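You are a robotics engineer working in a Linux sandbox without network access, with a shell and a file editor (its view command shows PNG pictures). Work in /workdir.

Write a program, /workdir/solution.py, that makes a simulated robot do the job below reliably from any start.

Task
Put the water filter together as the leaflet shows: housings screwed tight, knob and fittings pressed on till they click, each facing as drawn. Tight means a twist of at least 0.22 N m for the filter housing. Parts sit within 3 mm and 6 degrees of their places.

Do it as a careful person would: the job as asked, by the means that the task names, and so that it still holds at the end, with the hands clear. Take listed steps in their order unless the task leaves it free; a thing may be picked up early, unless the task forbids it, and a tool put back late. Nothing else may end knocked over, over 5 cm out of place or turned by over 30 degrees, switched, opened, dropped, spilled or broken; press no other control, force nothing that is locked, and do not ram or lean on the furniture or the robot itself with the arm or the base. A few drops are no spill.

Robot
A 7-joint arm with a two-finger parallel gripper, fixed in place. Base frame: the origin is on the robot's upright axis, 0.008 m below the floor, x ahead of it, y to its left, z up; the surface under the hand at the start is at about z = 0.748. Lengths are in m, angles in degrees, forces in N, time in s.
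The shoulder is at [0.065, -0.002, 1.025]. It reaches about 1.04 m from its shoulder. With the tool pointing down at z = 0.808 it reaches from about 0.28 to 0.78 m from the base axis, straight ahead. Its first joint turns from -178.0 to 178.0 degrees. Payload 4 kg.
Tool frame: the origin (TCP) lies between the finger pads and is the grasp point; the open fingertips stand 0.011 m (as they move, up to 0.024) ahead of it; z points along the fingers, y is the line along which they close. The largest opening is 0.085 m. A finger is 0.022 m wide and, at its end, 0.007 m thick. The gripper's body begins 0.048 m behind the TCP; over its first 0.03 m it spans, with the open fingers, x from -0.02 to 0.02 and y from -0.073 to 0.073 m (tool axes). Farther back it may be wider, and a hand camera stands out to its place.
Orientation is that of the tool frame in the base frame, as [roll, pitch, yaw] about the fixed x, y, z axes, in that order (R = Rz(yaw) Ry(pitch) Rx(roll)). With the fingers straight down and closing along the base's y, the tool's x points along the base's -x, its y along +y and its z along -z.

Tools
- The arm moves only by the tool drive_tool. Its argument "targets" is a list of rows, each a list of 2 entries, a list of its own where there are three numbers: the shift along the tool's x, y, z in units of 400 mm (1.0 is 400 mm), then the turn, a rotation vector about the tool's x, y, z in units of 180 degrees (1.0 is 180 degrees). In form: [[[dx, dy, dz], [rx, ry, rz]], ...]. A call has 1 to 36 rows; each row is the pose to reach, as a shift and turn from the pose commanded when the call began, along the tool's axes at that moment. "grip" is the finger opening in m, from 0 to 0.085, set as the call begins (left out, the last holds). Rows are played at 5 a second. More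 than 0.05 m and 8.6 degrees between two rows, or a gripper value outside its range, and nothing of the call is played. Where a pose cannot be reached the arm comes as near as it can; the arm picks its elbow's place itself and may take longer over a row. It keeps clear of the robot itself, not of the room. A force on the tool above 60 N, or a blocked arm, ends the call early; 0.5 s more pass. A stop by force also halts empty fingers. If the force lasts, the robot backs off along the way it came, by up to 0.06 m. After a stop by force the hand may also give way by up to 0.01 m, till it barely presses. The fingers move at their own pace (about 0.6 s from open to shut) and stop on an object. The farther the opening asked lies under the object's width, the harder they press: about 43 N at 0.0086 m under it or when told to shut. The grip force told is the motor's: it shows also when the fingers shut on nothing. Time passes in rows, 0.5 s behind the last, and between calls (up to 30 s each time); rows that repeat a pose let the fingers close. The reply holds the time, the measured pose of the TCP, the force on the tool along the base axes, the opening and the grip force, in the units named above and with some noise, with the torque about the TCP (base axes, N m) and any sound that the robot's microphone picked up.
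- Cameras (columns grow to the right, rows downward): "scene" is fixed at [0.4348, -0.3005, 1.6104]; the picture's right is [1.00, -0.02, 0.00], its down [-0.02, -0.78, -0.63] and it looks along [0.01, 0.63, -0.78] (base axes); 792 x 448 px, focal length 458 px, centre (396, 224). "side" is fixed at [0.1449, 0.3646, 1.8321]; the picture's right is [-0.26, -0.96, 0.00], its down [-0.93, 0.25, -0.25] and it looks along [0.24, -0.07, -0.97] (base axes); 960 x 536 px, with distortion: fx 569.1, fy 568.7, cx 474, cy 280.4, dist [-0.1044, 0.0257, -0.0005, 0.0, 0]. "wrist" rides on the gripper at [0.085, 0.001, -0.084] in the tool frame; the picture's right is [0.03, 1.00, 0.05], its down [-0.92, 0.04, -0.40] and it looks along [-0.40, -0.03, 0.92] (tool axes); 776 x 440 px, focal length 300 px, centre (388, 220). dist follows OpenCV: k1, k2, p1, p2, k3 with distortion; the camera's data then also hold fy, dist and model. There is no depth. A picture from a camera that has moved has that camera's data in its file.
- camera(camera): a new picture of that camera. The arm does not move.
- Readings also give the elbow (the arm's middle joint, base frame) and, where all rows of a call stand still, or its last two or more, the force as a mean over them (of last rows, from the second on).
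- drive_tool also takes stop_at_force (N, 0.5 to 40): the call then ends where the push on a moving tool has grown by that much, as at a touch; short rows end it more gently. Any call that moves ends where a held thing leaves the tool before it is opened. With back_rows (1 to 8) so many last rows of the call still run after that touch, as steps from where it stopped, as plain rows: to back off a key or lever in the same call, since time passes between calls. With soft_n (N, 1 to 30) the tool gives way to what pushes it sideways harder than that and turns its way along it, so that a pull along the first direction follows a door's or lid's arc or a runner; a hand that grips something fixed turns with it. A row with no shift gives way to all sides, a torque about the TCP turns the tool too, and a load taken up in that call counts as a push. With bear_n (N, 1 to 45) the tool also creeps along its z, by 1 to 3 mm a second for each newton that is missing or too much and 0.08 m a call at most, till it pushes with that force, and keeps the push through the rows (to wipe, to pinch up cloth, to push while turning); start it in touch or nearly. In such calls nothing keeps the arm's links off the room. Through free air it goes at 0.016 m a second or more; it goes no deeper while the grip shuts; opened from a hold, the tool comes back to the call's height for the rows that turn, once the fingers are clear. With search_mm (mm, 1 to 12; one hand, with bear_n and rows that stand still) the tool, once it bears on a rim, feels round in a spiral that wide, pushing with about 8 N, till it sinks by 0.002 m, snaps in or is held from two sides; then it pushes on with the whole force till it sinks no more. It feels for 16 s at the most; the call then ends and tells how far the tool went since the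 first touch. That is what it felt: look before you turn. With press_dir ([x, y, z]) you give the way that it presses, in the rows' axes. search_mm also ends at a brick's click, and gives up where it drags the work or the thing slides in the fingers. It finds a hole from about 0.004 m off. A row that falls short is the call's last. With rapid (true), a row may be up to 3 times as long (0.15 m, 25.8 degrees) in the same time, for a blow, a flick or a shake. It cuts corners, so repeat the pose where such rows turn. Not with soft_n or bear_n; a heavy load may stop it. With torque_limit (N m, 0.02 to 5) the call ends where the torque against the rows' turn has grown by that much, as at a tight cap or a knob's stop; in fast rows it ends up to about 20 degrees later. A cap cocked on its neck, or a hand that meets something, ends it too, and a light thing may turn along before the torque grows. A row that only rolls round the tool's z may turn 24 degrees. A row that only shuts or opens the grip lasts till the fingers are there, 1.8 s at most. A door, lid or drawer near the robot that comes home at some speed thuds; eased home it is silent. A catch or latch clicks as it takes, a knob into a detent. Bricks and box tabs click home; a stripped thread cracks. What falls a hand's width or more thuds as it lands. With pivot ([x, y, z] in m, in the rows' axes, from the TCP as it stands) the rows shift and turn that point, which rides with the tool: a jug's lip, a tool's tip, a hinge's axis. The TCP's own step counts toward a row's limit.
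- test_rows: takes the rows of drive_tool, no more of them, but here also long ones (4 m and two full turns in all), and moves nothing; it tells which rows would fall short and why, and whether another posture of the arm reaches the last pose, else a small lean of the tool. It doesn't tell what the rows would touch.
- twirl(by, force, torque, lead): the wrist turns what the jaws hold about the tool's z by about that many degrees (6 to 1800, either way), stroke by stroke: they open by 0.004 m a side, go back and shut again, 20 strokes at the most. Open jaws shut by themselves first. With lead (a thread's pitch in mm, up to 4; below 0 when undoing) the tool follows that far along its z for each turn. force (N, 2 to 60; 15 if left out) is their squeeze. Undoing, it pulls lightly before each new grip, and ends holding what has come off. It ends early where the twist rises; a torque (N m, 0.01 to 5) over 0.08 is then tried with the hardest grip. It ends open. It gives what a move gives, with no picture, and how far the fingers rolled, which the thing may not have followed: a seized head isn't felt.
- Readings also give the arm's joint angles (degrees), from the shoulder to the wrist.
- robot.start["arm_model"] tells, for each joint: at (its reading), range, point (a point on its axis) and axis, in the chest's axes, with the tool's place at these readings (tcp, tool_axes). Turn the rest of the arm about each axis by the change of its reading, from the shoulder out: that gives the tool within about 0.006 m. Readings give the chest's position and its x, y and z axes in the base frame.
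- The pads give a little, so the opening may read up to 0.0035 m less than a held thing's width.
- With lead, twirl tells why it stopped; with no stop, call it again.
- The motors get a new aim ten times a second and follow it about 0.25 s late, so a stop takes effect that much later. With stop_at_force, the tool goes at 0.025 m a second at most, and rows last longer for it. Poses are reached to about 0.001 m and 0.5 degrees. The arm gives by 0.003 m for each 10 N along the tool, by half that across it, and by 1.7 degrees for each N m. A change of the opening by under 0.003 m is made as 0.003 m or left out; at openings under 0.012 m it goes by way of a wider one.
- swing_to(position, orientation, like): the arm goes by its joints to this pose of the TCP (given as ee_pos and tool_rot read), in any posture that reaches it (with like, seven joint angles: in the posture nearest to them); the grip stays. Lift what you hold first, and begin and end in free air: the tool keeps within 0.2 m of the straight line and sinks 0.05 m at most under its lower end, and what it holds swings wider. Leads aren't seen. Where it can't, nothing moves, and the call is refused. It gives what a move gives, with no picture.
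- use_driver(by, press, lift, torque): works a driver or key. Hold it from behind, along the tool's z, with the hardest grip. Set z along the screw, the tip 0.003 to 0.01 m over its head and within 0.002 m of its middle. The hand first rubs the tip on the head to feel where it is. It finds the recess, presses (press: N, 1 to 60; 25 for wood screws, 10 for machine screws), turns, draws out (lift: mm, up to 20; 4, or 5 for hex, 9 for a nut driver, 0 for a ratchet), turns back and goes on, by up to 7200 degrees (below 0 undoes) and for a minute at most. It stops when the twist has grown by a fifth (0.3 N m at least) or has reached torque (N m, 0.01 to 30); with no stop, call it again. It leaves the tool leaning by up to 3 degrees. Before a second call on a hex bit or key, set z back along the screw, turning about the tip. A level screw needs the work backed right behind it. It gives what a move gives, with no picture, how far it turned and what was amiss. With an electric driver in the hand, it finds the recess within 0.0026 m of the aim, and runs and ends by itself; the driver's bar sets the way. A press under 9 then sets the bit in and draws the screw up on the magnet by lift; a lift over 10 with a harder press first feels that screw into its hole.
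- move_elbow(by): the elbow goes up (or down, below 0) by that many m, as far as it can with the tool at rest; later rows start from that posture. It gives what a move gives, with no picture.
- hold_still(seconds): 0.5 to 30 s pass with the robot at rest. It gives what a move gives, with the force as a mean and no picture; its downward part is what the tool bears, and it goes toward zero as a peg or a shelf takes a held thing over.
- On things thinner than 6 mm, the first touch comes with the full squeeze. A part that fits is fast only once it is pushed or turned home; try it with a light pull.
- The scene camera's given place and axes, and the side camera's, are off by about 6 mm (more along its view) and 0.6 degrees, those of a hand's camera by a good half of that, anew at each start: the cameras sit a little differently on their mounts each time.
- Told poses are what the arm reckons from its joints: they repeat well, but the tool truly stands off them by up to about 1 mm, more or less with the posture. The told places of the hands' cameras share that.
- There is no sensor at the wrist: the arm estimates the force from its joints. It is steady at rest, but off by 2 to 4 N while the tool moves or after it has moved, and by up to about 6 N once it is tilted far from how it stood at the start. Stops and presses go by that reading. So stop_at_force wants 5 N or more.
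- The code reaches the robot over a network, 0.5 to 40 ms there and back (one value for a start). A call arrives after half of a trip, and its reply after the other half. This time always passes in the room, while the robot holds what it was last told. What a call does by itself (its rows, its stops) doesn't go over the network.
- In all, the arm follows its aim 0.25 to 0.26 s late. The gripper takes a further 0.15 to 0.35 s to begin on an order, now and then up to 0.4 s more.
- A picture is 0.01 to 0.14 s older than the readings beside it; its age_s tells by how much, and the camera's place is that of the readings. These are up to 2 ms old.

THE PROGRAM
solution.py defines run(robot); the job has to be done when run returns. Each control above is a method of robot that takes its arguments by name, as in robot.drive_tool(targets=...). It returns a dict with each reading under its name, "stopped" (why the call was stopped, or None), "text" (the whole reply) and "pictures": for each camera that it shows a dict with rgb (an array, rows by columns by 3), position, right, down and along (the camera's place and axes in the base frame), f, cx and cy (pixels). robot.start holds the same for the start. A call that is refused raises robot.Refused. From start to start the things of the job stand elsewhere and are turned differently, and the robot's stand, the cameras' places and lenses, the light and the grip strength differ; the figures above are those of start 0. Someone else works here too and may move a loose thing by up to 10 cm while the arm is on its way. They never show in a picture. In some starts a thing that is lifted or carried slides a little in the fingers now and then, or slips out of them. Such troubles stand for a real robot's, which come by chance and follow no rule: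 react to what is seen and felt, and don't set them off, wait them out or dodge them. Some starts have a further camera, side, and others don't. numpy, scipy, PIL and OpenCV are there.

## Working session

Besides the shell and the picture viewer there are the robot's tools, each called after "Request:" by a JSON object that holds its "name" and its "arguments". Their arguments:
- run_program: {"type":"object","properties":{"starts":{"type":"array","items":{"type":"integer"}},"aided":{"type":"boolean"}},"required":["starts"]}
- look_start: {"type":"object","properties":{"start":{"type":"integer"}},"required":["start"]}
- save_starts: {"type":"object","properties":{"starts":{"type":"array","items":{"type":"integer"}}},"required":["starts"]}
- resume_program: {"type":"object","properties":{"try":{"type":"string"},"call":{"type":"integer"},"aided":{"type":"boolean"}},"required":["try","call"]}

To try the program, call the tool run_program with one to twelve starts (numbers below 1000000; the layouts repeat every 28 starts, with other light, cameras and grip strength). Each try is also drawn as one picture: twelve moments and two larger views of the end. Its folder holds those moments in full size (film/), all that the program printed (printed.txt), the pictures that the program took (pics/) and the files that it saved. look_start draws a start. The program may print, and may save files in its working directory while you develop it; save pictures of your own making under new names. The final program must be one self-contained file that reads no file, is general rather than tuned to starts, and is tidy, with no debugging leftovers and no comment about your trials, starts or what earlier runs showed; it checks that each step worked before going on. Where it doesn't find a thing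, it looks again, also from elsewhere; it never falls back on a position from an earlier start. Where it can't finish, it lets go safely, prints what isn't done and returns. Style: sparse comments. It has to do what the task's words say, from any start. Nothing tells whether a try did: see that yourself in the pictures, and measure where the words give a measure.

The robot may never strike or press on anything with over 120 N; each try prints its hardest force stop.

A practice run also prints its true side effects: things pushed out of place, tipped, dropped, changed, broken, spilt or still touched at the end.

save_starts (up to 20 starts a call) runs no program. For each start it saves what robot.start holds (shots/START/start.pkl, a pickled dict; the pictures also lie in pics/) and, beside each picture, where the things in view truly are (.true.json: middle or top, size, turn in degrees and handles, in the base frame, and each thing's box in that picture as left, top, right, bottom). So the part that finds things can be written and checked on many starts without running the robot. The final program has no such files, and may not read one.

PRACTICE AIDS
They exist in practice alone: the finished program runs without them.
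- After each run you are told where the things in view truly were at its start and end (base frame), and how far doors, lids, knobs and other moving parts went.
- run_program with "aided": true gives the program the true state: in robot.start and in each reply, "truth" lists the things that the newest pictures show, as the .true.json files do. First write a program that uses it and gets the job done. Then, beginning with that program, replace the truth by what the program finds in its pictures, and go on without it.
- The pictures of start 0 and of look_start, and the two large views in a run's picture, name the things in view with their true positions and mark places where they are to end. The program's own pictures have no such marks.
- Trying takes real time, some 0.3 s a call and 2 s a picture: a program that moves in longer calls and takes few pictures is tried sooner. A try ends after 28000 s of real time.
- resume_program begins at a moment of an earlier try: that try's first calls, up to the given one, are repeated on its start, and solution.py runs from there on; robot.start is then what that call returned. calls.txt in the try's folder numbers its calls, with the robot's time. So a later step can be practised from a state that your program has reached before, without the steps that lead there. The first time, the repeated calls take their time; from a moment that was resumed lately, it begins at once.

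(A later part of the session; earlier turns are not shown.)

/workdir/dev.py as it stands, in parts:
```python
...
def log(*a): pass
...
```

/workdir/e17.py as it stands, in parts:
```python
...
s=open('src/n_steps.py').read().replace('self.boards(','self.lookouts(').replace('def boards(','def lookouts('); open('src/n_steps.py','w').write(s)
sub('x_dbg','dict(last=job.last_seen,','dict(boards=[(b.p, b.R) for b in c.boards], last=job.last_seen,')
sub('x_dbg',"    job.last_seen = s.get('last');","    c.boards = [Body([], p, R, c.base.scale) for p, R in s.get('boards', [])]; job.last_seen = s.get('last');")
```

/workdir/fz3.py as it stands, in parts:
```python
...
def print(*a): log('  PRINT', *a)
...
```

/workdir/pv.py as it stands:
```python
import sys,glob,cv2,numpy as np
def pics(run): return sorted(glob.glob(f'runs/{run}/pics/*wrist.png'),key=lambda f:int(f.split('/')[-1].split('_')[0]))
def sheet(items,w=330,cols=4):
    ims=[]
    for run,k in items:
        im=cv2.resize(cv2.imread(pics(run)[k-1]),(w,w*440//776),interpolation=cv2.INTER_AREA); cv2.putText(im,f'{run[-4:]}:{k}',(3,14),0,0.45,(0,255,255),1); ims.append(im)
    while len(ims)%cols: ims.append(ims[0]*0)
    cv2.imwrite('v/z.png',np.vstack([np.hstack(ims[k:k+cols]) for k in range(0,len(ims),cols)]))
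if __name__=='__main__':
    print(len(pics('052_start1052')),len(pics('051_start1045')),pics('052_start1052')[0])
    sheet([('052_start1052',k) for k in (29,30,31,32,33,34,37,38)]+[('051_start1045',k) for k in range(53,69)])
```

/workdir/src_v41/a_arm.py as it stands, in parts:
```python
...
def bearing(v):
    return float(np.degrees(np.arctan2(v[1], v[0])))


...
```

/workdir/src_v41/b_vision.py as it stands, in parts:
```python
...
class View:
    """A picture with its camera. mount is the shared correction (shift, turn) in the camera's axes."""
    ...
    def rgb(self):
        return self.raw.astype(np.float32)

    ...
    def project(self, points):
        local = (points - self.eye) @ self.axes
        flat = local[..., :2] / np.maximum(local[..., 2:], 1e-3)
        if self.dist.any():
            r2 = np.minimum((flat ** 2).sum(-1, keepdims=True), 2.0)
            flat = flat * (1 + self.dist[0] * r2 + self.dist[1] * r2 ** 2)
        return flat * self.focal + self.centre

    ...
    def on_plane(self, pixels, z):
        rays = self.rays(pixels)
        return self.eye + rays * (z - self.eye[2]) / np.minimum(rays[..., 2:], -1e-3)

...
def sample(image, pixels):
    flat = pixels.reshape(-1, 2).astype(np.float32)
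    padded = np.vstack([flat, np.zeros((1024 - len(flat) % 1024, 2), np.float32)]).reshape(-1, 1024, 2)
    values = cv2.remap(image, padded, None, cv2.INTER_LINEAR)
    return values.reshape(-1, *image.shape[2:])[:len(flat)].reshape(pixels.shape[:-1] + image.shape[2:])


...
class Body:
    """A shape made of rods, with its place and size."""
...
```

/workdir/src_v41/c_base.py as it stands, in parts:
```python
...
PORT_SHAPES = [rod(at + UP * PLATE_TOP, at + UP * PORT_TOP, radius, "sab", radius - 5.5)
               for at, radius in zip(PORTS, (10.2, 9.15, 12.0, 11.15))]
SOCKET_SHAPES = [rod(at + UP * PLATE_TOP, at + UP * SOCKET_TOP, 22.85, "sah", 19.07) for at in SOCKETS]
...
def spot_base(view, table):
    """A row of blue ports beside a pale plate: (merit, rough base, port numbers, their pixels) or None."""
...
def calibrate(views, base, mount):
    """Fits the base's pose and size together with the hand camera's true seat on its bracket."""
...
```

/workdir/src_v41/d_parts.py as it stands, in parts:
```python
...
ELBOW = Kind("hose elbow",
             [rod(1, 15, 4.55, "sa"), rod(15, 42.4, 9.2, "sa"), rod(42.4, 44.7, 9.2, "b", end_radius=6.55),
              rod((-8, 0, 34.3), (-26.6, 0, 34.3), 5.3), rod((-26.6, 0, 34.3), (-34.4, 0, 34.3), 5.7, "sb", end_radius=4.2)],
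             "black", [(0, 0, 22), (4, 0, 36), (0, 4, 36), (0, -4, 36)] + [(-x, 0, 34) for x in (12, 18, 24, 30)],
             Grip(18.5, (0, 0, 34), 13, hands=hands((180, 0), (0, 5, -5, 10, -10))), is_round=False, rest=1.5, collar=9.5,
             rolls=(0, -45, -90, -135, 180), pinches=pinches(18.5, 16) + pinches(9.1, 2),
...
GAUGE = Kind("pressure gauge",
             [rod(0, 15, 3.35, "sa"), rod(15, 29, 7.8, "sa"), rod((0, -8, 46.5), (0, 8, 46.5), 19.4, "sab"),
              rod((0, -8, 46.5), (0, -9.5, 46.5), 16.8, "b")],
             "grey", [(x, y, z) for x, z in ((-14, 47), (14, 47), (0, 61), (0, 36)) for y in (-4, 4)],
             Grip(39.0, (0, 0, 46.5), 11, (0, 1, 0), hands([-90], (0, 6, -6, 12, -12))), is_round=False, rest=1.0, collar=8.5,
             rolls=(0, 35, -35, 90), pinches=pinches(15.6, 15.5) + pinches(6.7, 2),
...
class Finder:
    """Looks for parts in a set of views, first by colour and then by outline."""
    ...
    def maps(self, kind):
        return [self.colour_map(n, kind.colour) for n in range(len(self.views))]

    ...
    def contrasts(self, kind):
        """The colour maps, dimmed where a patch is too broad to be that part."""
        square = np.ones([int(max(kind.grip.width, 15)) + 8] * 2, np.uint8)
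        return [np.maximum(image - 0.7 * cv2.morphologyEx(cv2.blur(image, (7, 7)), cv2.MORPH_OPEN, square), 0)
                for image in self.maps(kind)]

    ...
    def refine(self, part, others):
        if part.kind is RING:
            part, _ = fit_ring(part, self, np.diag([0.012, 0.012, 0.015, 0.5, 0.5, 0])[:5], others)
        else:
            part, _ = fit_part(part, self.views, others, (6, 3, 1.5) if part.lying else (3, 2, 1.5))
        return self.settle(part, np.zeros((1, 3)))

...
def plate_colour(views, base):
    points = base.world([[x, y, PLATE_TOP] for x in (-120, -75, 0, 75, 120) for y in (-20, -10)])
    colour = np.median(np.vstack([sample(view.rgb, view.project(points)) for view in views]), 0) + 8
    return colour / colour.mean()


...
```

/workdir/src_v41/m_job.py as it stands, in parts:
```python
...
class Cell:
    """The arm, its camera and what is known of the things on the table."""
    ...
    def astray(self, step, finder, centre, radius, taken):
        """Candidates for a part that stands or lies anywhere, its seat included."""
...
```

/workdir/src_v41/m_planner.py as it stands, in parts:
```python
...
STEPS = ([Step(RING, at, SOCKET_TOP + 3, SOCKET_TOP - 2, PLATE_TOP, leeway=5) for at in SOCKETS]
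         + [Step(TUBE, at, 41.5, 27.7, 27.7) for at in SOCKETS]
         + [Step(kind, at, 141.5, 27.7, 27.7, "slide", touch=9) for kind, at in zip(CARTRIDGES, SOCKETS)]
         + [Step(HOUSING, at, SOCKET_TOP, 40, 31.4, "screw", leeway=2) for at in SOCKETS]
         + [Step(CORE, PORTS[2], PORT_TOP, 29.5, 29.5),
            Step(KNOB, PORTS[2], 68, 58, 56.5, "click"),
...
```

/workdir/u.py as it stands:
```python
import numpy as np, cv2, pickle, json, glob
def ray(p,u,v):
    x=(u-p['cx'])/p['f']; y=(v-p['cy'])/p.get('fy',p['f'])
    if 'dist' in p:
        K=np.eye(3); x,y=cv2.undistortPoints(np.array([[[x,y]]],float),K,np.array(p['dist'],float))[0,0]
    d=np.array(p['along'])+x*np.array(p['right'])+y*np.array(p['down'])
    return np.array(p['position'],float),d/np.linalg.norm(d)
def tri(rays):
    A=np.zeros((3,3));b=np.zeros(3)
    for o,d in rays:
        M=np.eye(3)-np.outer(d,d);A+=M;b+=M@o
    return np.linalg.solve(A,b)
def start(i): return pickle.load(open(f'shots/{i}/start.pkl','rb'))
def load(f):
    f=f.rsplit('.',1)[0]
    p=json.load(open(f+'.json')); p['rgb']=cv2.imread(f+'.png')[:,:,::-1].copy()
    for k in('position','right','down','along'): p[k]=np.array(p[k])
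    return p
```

Request:
{"name": "run_program", "arguments": {"starts": [1052,1053,1054,1055,1056,1057]}}

```text
start 1052: the program ran to its end; ended at 1158 s after 681 calls; force stops 0; side effects: none; picture: runs/053_start1052/film.png
truly, at the start (base frame, m): filter base middle [0.452, 0.33, 0.757], turned -59.0 degrees; sealing ring middle [0.372, 0.758, 0.759], turned -156.0 degrees; core tube middle [0.292, 0.693, 0.808], turned 112.0 degrees; white sediment cartridge middle [0.269, 0.509, 0.802], turned 140.0 degrees; sealing ring middle [0.416, 0.685, 0.759], turned 31.0 degrees; core tube middle [0.329, 0.627, 0.808], turned -32.0 degrees; black carbon cartridge middle [0.203, 0.65, 0.802], turned 123.0 degrees; sealing ring middle [0.453, 0.617, 0.759], turned -129.0 degrees; core tube middle [0.337, 0.546, 0.808], turned -50.0 degrees; orange ceramic cartridge middle [0.253, 0.574, 0.802], turned -37.0 degrees; valve core middle [0.66, 0.096, 0.771], turned 30.0 degrees; filter housing middle [0.527, 0.116, 0.809], turned 178.0 degrees; filter housing middle [0.549, 0.046, 0.809], turned 9.0 degrees; filter housing middle [0.605, -0.015, 0.809], turned -166.0 degrees; hose elbow middle [0.695, 0.209, 0.774], turned -60.0 degrees; pressure gauge middle [0.606, 0.151, 0.783], turned -171.0 degrees
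truly, at the end (base frame, m): filter base middle [0.452, 0.331, 0.757], turned -59.0 degrees; sealing ring middle [0.521, 0.273, 0.765], turned 6.0 degrees; core tube middle [0.52, 0.273, 0.821], turned -103.0 degrees; white sediment cartridge middle [0.433, 0.419, 0.816], turned -109.0 degrees; sealing ring middle [0.477, 0.346, 0.765], turned -179.0 degrees; core tube middle [0.434, 0.419, 0.821], turned 128.0 degrees; black carbon cartridge middle [0.477, 0.347, 0.816], turned -86.0 degrees; sealing ring middle [0.433, 0.418, 0.765], turned -81.0 degrees; core tube middle [0.477, 0.346, 0.821], turned 117.0 degrees; orange ceramic cartridge middle [0.52, 0.273, 0.816], turned -146.0 degrees; valve core middle [0.437, 0.273, 0.785], turned 150.0 degrees; filter housing middle [0.433, 0.419, 0.828], turned 13.0 degrees; filter housing middle [0.521, 0.273, 0.828], turned 83.0 degrees; filter housing middle [0.477, 0.346, 0.828], turned 120.0 degrees; hose elbow middle [0.35, 0.419, 0.788], turned -59.0 degrees; pressure gauge middle [0.394, 0.346, 0.799], turned -59.0 degrees
The water filter is put together.

start 1053: the program ran to its end; ended at 1049 s after 598 calls; force stops 0; side effects: none; picture: runs/053_start1053/film.png
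truly, at the start (base frame, m): filter base middle [0.32, 0.49, 0.758], turned -42.0 degrees; sealing ring middle [0.066, 0.812, 0.76], turned -141.0 degrees; core tube middle [-0.006, 0.694, 0.809], turned -88.0 degrees; white sediment cartridge middle [0.019, 0.589, 0.803], turned 95.0 degrees; sealing ring middle [0.136, 0.766, 0.76], turned -126.0 degrees; core tube middle [0.058, 0.653, 0.809], turned 143.0 degrees; black carbon cartridge middle [-0.06, 0.618, 0.803], turned -150.0 degrees; sealing ring middle [0.216, 0.722, 0.76], turned -122.0 degrees; core tube middle [0.14, 0.606, 0.809], turned -94.0 degrees; orange ceramic cartridge middle [0.084, 0.555, 0.803], turned -49.0 degrees; valve core middle [0.596, 0.348, 0.77], turned -49.0 degrees; filter housing middle [0.449, 0.31, 0.81], turned 122.0 degrees; filter housing middle [0.493, 0.252, 0.81], turned -141.0 degrees; filter housing middle [0.561, 0.2, 0.81], turned 38.0 degrees; hose elbow middle [0.614, 0.443, 0.775], turned -50.0 degrees; pressure gauge middle [0.546, 0.388, 0.786], turned -50.0 degrees
truly, at the end (base frame, m): filter base middle [0.32, 0.492, 0.758], turned -42.0 degrees; sealing ring middle [0.403, 0.456, 0.766], turned 52.0 degrees; core tube middle [0.403, 0.456, 0.823], turned 60.0 degrees; white sediment cartridge middle [0.276, 0.571, 0.817], turned -177.0 degrees; sealing ring middle [0.276, 0.57, 0.766], turned -93.0 degrees; core tube middle [0.339, 0.514, 0.823], turned -68.0 degrees; black carbon cartridge middle [0.34, 0.514, 0.817], turned -62.0 degrees; sealing ring middle [0.339, 0.513, 0.766], turned -84.0 degrees; core tube middle [0.276, 0.571, 0.823], turned 65.0 degrees; orange ceramic cartridge middle [0.403, 0.457, 0.817], turned 111.0 degrees; valve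 core middle [0.322, 0.431, 0.786], turned -180.0 degrees; filter housing middle [0.276, 0.571, 0.829], turned -150.0 degrees; filter housing middle [0.339, 0.513, 0.829], turned 22.0 degrees; filter housing middle [0.402, 0.456, 0.829], turned -166.0 degrees; hose elbow middle [0.196, 0.546, 0.789], turned -43.0 degrees; pressure gauge middle [0.259, 0.489, 0.8], turned -42.0 degrees
black cartridge: it isn't where it was
The water filter is put together.

start 1054: the program ran to its end; ended at 1421 s after 699 calls; force stops 0; side effects: none; picture: runs/053_start1054/film.png
truly, at the start (base frame, m): filter base middle [0.367, 0.442, 0.765], turned -27.0 degrees; sealing ring middle [0.168, 0.821, 0.768], turned 40.0 degrees; core tube middle [0.093, 0.727, 0.817], turned 161.0 degrees; white sediment cartridge middle [0.002, 0.677, 0.811], turned -22.0 degrees; sealing ring middle [0.228, 0.749, 0.768], turned 42.0 degrees; core tube middle [0.164, 0.674, 0.817], turned -113.0 degrees; black carbon cartridge middle [0.115, 0.532, 0.811], turned -7.0 degrees; sealing ring middle [0.283, 0.691, 0.768], turned 65.0 degrees; core tube middle [0.205, 0.595, 0.817], turned 56.0 degrees; orange ceramic cartridge middle [0.088, 0.6, 0.811], turned 22.0 degrees; valve core middle [0.636, 0.266, 0.78], turned 49.0 degrees; filter housing middle [0.482, 0.239, 0.819], turned -98.0 degrees; filter housing middle [0.541, 0.159, 0.819], turned -94.0 degrees; filter housing middle [0.606, 0.123, 0.819], turned -160.0 degrees; hose elbow middle [0.584, 0.331, 0.781], turned -55.0 degrees; pressure gauge middle [0.609, 0.368, 0.792], turned -10.0 degrees
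truly, at the end (base frame, m): filter base middle [0.368, 0.442, 0.765], turned -27.0 degrees; sealing ring middle [0.459, 0.428, 0.773], turned 131.0 degrees; core tube middle [0.459, 0.428, 0.831], turned 3.0 degrees; white sediment cartridge middle [0.304, 0.508, 0.825], turned 136.0 degrees; sealing ring middle [0.382, 0.468, 0.773], turned -31.0 degrees; core tube middle [0.382, 0.468, 0.831], turned 140.0 degrees; black carbon cartridge middle [0.381, 0.469, 0.825], turned -129.0 degrees; sealing ring middle [0.304, 0.508, 0.773], turned -72.0 degrees; core tube middle [0.305, 0.508, 0.831], turned -122.0 degrees; orange ceramic cartridge middle [0.458, 0.429, 0.825], turned -66.0 degrees; valve core middle [0.387, 0.383, 0.794], turned -155.0 degrees; filter housing middle [0.305, 0.508, 0.838], turned -21.0 degrees; filter housing middle [0.459, 0.428, 0.838], turned 149.0 degrees; filter housing middle [0.382, 0.468, 0.838], turned 93.0 degrees; hose elbow middle [0.588, 0.337, 0.765], turned -25.0 degrees; pressure gauge middle [0.509, 0.494, 0.751], turned -34.0 degrees
knob: a part beside it has moved
Stopped: the hose elbow wasn't found. Not done: hose elbow, pressure gauge.

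start 1055: the program ran to its end; ended at 1118 s after 616 calls; force stops 0; side effects: none; picture: runs/053_start1055/film.png
truly, at the start (base frame, m): filter base middle [0.374, 0.447, 0.769], turned -30.0 degrees; sealing ring middle [0.163, 0.795, 0.771], turned -110.0 degrees; core tube middle [0.091, 0.726, 0.818], turned 136.0 degrees; white sediment cartridge middle [0.021, 0.628, 0.813], turned -92.0 degrees; sealing ring middle [0.228, 0.747, 0.771], turned 50.0 degrees; core tube middle [0.173, 0.663, 0.818], turned 6.0 degrees; black carbon cartridge middle [0.092, 0.603, 0.813], turned -125.0 degrees; sealing ring middle [0.288, 0.694, 0.771], turned -138.0 degrees; core tube middle [0.205, 0.603, 0.818], turned -67.0 degrees; orange ceramic cartridge middle [0.146, 0.551, 0.813], turned 120.0 degrees; valve core middle [0.612, 0.253, 0.781], turned 59.0 degrees; filter housing middle [0.497, 0.167, 0.82], turned -150.0 degrees; filter housing middle [0.568, 0.15, 0.82], turned -136.0 degrees; filter housing middle [0.647, 0.117, 0.82], turned 47.0 degrees; hose elbow middle [0.603, 0.352, 0.786], turned -28.0 degrees; pressure gauge middle [0.548, 0.254, 0.795], turned 126.0 degrees
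truly, at the end (base frame, m): filter base middle [0.375, 0.447, 0.769], turned -30.0 degrees; sealing ring middle [0.39, 0.472, 0.777], turned 108.0 degrees; core tube middle [0.46, 0.43, 0.831], turned -15.0 degrees; white sediment cartridge middle [0.319, 0.513, 0.826], turned -3.0 degrees; sealing ring middle [0.46, 0.43, 0.777], turned -146.0 degrees; core tube middle [0.319, 0.513, 0.831], turned -173.0 degrees; black carbon cartridge middle [0.389, 0.471, 0.826], turned 93.0 degrees; sealing ring middle [0.319, 0.513, 0.777], turned 84.0 degrees; core tube middle [0.389, 0.472, 0.831], turned -160.0 degrees; orange ceramic cartridge middle [0.459, 0.43, 0.826], turned 29.0 degrees; valve core middle [0.389, 0.391, 0.796], turned -100.0 degrees; filter housing middle [0.319, 0.513, 0.837], turned -31.0 degrees; filter housing middle [0.46, 0.43, 0.837], turned 152.0 degrees; filter housing middle [0.389, 0.472, 0.837], turned -15.0 degrees; hose elbow middle [0.249, 0.474, 0.799], turned -29.0 degrees; pressure gauge middle [0.319, 0.433, 0.81], turned -30.0 degrees
knob: it isn't where it was
The water filter is put together.

start 1056: the program ran to its end; ended at 1295 s after 705 calls; force stops 0; side effects: none; picture: runs/053_start1056/film.png
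truly, at the start (base frame, m): filter base middle [0.429, 0.376, 0.758], turned -38.0 degrees; sealing ring middle [0.304, 0.792, 0.76], turned -148.0 degrees; core tube middle [0.182, 0.734, 0.81], turned -166.0 degrees; white sediment cartridge middle [0.183, 0.598, 0.805], turned 78.0 degrees; sealing ring middle [0.351, 0.711, 0.76], turned -126.0 degrees; core tube middle [0.233, 0.664, 0.81], turned 56.0 degrees; black carbon cartridge middle [0.204, 0.513, 0.805], turned -170.0 degrees; sealing ring middle [0.395, 0.642, 0.76], turned -130.0 degrees; core tube middle [0.274, 0.587, 0.81], turned 5.0 degrees; orange ceramic cartridge middle [0.149, 0.663, 0.805], turned -128.0 degrees; valve core middle [0.621, 0.152, 0.771], turned 151.0 degrees; filter housing middle [0.493, 0.136, 0.812], turned 78.0 degrees; filter housing middle [0.53, 0.066, 0.812], turned -158.0 degrees; filter housing middle [0.595, -0.015, 0.812], turned -51.0 degrees; hose elbow middle [0.675, 0.256, 0.776], turned -57.0 degrees; pressure gauge middle [0.599, 0.208, 0.787], turned -57.0 degrees
truly, at the end (base frame, m): filter base middle [0.431, 0.375, 0.758], turned -39.0 degrees; sealing ring middle [0.518, 0.344, 0.766], turned 70.0 degrees; core tube middle [0.518, 0.344, 0.824], turned 26.0 degrees; white sediment cartridge middle [0.38, 0.452, 0.818], turned 147.0 degrees; sealing ring middle [0.449, 0.399, 0.766], turned 103.0 degrees; core tube middle [0.381, 0.453, 0.824], turned -125.0 degrees; black carbon cartridge middle [0.45, 0.399, 0.818], turned 100.0 degrees; sealing ring middle [0.381, 0.454, 0.766], turned 20.0 degrees; core tube middle [0.449, 0.399, 0.824], turned -104.0 degrees; orange ceramic cartridge middle [0.517, 0.344, 0.818], turned 132.0 degrees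; valve core middle [0.438, 0.314, 0.787], turned -78.0 degrees; filter housing middle [0.381, 0.453, 0.831], turned -10.0 degrees; filter housing middle [0.449, 0.399, 0.831], turned -104.0 degrees; filter housing middle [0.518, 0.344, 0.831], turned -16.0 degrees; hose elbow middle [0.301, 0.423, 0.79], turned -39.0 degrees; pressure gauge middle [0.369, 0.368, 0.801], turned -39.0 degrees
sealing ring: it slipped from the fingers
core tube: it slipped from the fingers
white cartridge: a part beside it has moved
filter housing: it slipped from the fingers
knob: it isn't where it was
The water filter is put together.

start 1057: the program ran to its end; ended at 1054 s after 638 calls; force stops 0; side effects: none; picture: runs/053_start1057/film.png
truly, at the start (base frame, m): filter base middle [0.297, 0.476, 0.76], turned -21.0 degrees; sealing ring middle [0.039, 0.833, 0.762], turned 51.0 degrees; core tube middle [-0.016, 0.716, 0.81], turned 168.0 degrees; white sediment cartridge middle [0.023, 0.597, 0.804], turned -109.0 degrees; sealing ring middle [0.115, 0.786, 0.762], turned 62.0 degrees; core tube middle [0.044, 0.684, 0.81], turned -73.0 degrees; black carbon cartridge middle [-0.06, 0.642, 0.804], turned -168.0 degrees; sealing ring middle [0.188, 0.748, 0.762], turned 77.0 degrees; core tube middle [0.125, 0.662, 0.81], turned -36.0 degrees; orange ceramic cartridge middle [0.094, 0.579, 0.804], turned -114.0 degrees; valve core middle [0.576, 0.356, 0.772], turned -66.0 degrees; filter housing middle [0.458, 0.281, 0.811], turned -93.0 degrees; filter housing middle [0.537, 0.23, 0.811], turned 169.0 degrees; filter housing middle [0.612, 0.224, 0.811], turned 95.0 degrees; hose elbow middle [0.579, 0.459, 0.777], turned -33.0 degrees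; pressure gauge middle [0.509, 0.375, 0.786], turned -67.0 degrees
truly, at the end (base frame, m): filter base middle [0.298, 0.476, 0.76], turned -21.0 degrees; sealing ring middle [0.386, 0.473, 0.768], turned -5.0 degrees; core tube middle [0.386, 0.473, 0.823], turned 38.0 degrees; white sediment cartridge middle [0.231, 0.534, 0.817], turned 61.0 degrees; sealing ring middle [0.309, 0.503, 0.768], turned -169.0 degrees; core tube middle [0.308, 0.503, 0.823], turned 167.0 degrees; black carbon cartridge middle [0.308, 0.503, 0.817], turned 91.0 degrees; sealing ring middle [0.231, 0.533, 0.768], turned -66.0 degrees; core tube middle [0.231, 0.533, 0.823], turned 152.0 degrees; orange ceramic cartridge middle [0.385, 0.472, 0.817], turned 165.0 degrees; valve core middle [0.322, 0.423, 0.787], turned 173.0 degrees; filter housing middle [0.386, 0.473, 0.829], turned 48.0 degrees; filter housing middle [0.309, 0.503, 0.829], turned -41.0 degrees; filter housing middle [0.231, 0.533, 0.829], turned 55.0 degrees; hose elbow middle [0.167, 0.482, 0.79], turned -20.0 degrees; pressure gauge middle [0.245, 0.453, 0.801], turned -22.0 degrees
The water filter is put together.
```

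```bash
cd /workdir && python - <<'E'
from pv import *
P=pics('053_start1054'); print(len(P))
sheet([('053_start1054',k) for k in range(76,116)],w=380,cols=5)
E
grep -v "drive_tool$\|camera$\|swing_to$" runs/053_start1054/calls.txt | head
```

```text
144
```

View /workdir/v/z.png

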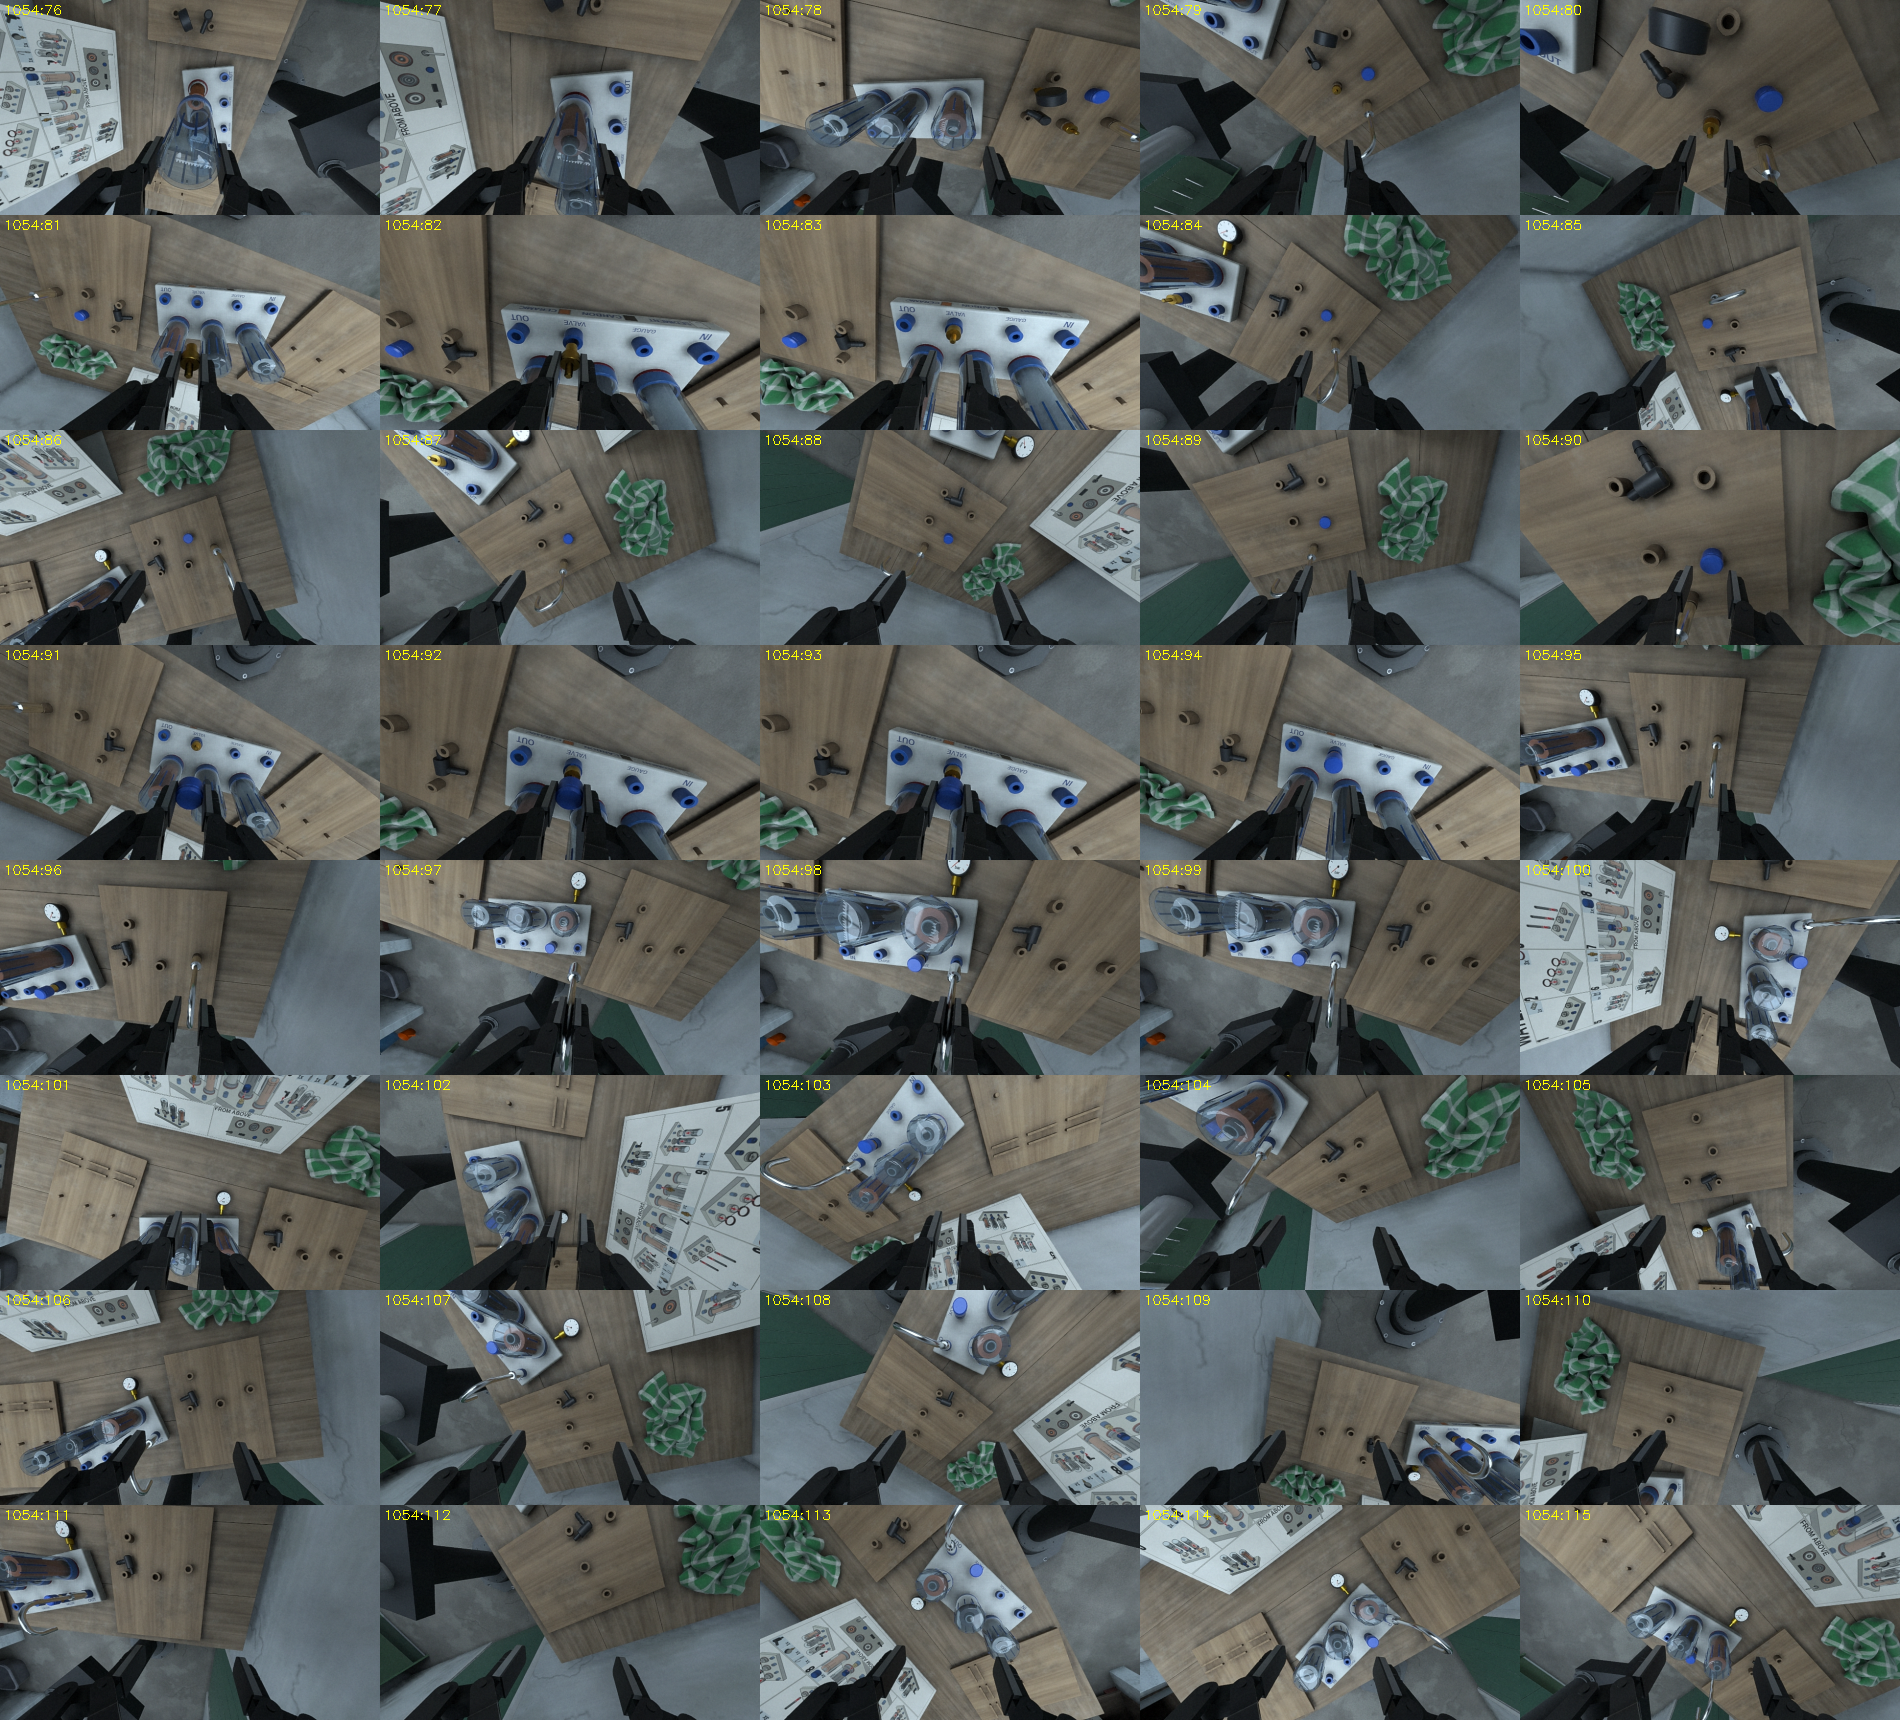

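```bash
cd /workdir && cat > zz.py <<'E'
from dev import *
import pv
def crops(run,ks,at,half=0.06,size=300,cols=6):
    P=pv.pics(run); ims=[]
    for k in ks:
        v=View(u.load(P[k-1])); c=v.project(np.array(at)); d=np.linalg.norm(v.eye-at); s=size/2/(half*v.focal[0]/d)
        if not(0<c[0]<776 and 0<c[1]<440): continue
        M=np.array([[s,0,size/2-s*c[0]],[0,s,size/2-s*c[1]]])
        im=cv2.warpAffine((255*(v.rgb[:,:,::-1]/255)**0.7).astype(np.uint8),M,(size,size),flags=cv2.INTER_CUBIC)
        cv2.putText(im,str(k),(3,14),0,0.45,(0,255,255),1); ims.append(im)
    while len(ims)%cols: ims.append(ims[0]*0)
    cv2.imwrite('v/z.png',np.vstack([np.hstack(ims[k:k+cols]) for k in range(0,len(ims),cols)]))
if __name__=='__main__':
    crops('053_start1054',[8,9,10,64,65,68,69,70,73,74,75,76,78,79,80,81,82,84,90,92,98,104,106,107],[0.605,0.352,0.775])
E
python zz.py
```

```text
(no output)
```

View /workdir/v/z.png

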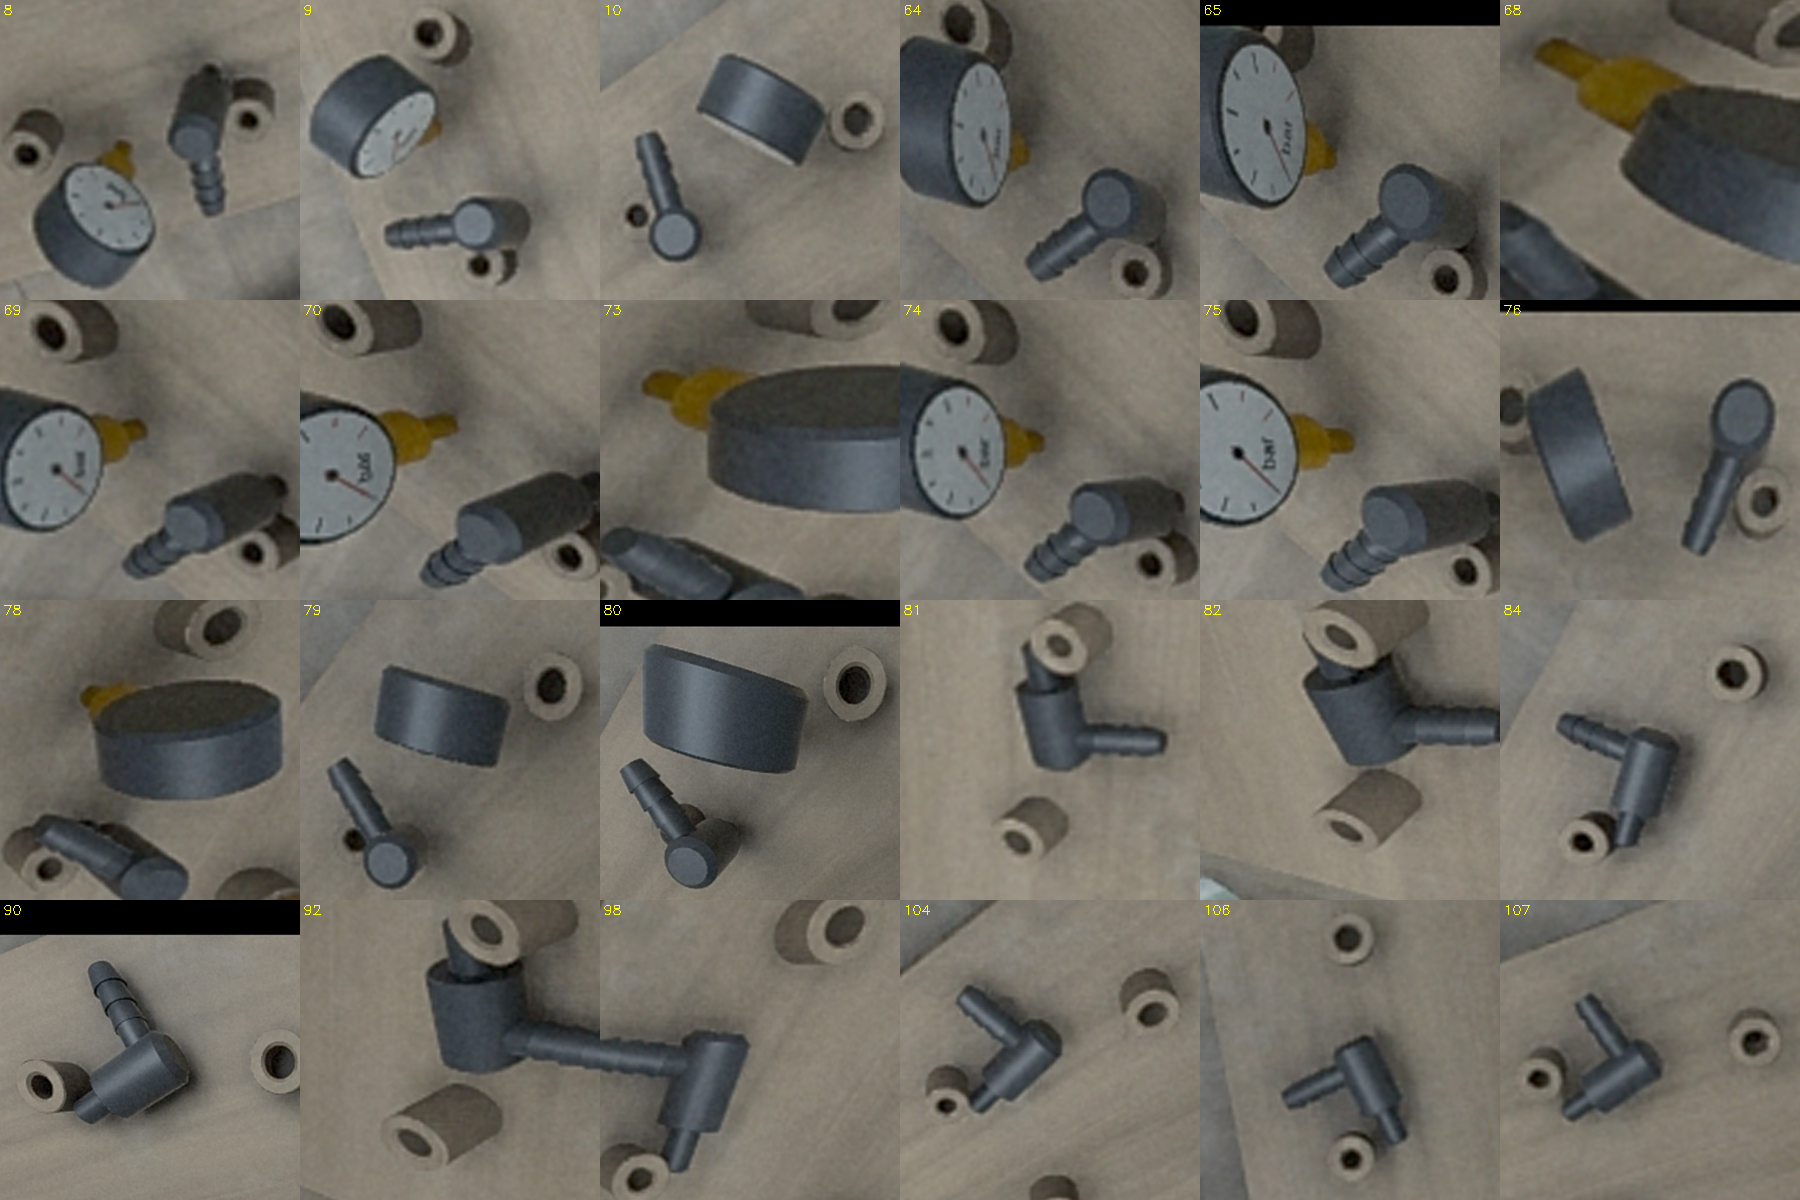

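```bash
cd /workdir && cat loc.py | head -40; cat > off.py <<'E'
from dev import *
import dev,pv,os
dev.log=lambda *a: print(*a)
dev.show=lambda p:'(%.0f,%.0f,%.1f y%d t%.1f)' % (*(p.middle * 1000), bearing(p.R[:, 0]), np.degrees(np.arccos(min(1, p.R[2, 2]))))
R0=Rotation.from_euler('xyz',[-180,0,-180],degrees=True).as_matrix()
class Off:
    def __init__(s,run):
        s.P=pv.pics(run); s.mount=np.zeros(6); s.v0=View(u.load(s.P[0])); f='runs/%s/off.pkl'%run
        f='off_%s.pkl'%run
        if not os.path.exists(f):
            vs=[s.view(k) for k in range(2,8)]; base,q=calibrate(vs,spot_base(vs[0],0.745)[1],s.mount)
            pickle.dump((base.p,base.R,base.scale,plate_colour(vs,base),s.mount),open(f,'wb'))
        p,R,sc,white,m=pickle.load(open(f,'rb')); s.mount[:]=m
        c=s.cell=Cell.__new__(Cell); c.base=Body(PORT_SHAPES+SOCKET_SHAPES,p,R,sc); c.table=p[2]; c.white=white
        c.loose,c.phantoms,c.fitted,c.boards,c.holders=[],[],[],[],np.zeros((0,3))
    def view(s,k,w=0.085):
        v=View(u.load(s.P[k-1]),s.mount); R=v.told_axes@s.v0.told_axes.T@R0
        v.hand=(v.told_eye-R@np.array([0.085,0.001,-0.084]),R,w); v.tag=k; return v
    def finder(s,ks): return Finder([s.view(k) for k in ks],s.cell.white,s.cell.base.scale)
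    def centre(s,ks,z): return np.mean([v.on_plane(v.centre,s.cell.table+z) for v in map(s.view,ks)],0)
E
cat > t54.py <<'E'
from off import *
o=Off('053_start1054'); c=o.cell; print(c.white,c.base.scale,c.levels)
ims=[]
for ks in ((85,86,87,88),(105,106,107,108)):
    F=o.finder(ks); ce=o.centre(ks,0.02); print(ce)
    for kind,tr in ((ELBOW,[0.588,0.337,0.765]),(GAUGE,[0.509,0.494,0.751])):
        st=[s for s in STEPS if s.kind is kind][0]
        H=[F.refine(p,[]) for p in c.astray(st,F,ce,0.18,[])]
        print(kind.name,[(round(float(s),2),int(1000*np.linalg.norm(p.middle-tr))) for s,p in sorted(H,key=first,reverse=True)[:6]])
    for n in (0,2):
        v=F.views[n]; x,y=v.project(np.array([0.57,0.38,0.765])).astype(int)
        cut=lambda im:cv2.getRectSubPix(im.astype(np.float32),(300,260),(float(x),float(y)))
        g=lambda m:np.dstack([cut(m*255)]*3)
        ims.append(np.hstack([cut(v.rgb[...,::-1]),g(F.maps(ELBOW)[n]),g(F.contrasts(ELBOW)[n]),g(F.maps(GAUGE)[n]),g(F.contrasts(GAUGE)[n])]))
        rgb=(cv2.GaussianBlur(v.rgb,(0,0),1.0)+8)/c.white
        for nm,pt in (('elbow',[0.596,0.337,0.772]),('board',[0.62,0.31,0.755]),('table',[0.55,0.46,0.74])):
            q=sample(rgb.astype(np.float32),v.project(np.array([pt])))[0]; r,yl=np.log(q[0]/q[1]),np.log(q[1]/q[2]); print('  ',nm,q.round(0),round(r+yl,2),round(r-yl,2),round(q.mean()/np.median(rgb[::8,::8].mean(2)),2),end='')
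        print()
cv2.imwrite('v/z.png',np.vstack(ims))
E
python t54.py
```

```text
# loc.py run name : the story of one step, places in the base's frame
from dev import *
import re
run=sys.argv[1]; c=offline(run).cell; on=False; out=[]
for l in open(f'runs/{run}/log.txt'):
    w=l.split()
    if l[0]!=' ' and ' call ' in l: on=re.search(sys.argv[2],l); out+=['\n'+l.strip()]*bool(on); continue
    if not on or not w: continue
    m=re.match(r' +\((-?\d+),(-?\d+),([\d.]+) y(-?\d+) t([\d.]+)\)',l)
    if m: out.append('(%d,%d,%d t%d)'%(*c.base.local(np.array(m.groups()[:3],float)/1000),float(m.group(5))))
    elif re.match(r'  [a-z][a-z ]* \[.*\] \d+$',l): out.append('\n '+w[0][:3]+l[l.index('['):].strip().replace(' ','').replace('0.','.'))
    elif w[0]=='plan': out.append('plan'+w[1]+'/'+l.split('(')[1].split(',')[1].strip()+'A'*(l.count('(')>3))
    elif w[0]=='look': out.append('L%s=%s'%(w[1],w[-1][1:]))
    elif w[0]=='dial': out.append('d%s:%s'%(w[1],w[2])) if len(sys.argv)>4 else 0
    elif w[0]=='grip': out.append('w'+w[w.index('w')+1])
    elif w[0]=='touch': out.append('touch'+w[1])
    elif w[0]=='nudge': out.append('N'+''.join(w[1:4]))
    elif w[0]=='set': out.append('set'+w[2])
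    elif w[0]=='down': out.append('.')
    elif w[0]=='MISHAP': out.append('!'+''.join(w[-2:]))
print('\n'.join(' '.join(out).replace(' .','.').split('\n')[1:int(sys.argv[3])+2]))
[0.91838306 1.0157208  1.0658962 ] 1.029817958178898 [0.74252833 0.75746069 0.77136323]
[0.70262756 0.30569322 0.76252833]
hose elbow [(0.42, 9), (0.42, 9), (0.27, 15), (0.27, 15), (0.26, 19), (0.26, 19)]
pressure gauge [(0.18, 193), (0.18, 193), (0.16, 178), (0.16, 178), (0.15, 179), (0.15, 179)]
   elbow [66. 65. 69.] -0.04 0.07 0.67   board [134. 115.  96.] 0.33 -0.02 1.15   table [122. 107.  94.] 0.27 -0.0 1.07
   elbow [86. 86. 89.] -0.04 0.03 0.82   board [140. 120. 103.] 0.31 -0.0 1.14   table [140. 124. 110.] 0.24 0.01 1.18
[0.59406395 0.34424839 0.76252833]
hose elbow [(0.3, 11), (0.3, 11), (0.22, 20), (0.22, 20), (0.22, 9), (0.22, 9)]
pressure gauge [(0.39, 25), (0.39, 25), (0.39, 8), (0.39, 8), (0.39, 25), (0.39, 25)]
   elbow [52. 51. 52.] 0.01 0.03 0.57   board [125. 106.  91.] 0.32 0.0 1.18   table [116. 102.  89.] 0.26 -0.0 1.13
   elbow [40. 41. 42.] -0.06 0.0 0.45   board [116.  98.  82.] 0.35 -0.02 1.07   table [124. 109.  97.] 0.24 0.0 1.2[ WARN:0@65.157] global loadsave.cpp:1063 imwrite_ Unsupported depth image for selected encoder is fallbacked to CV_8U.
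```

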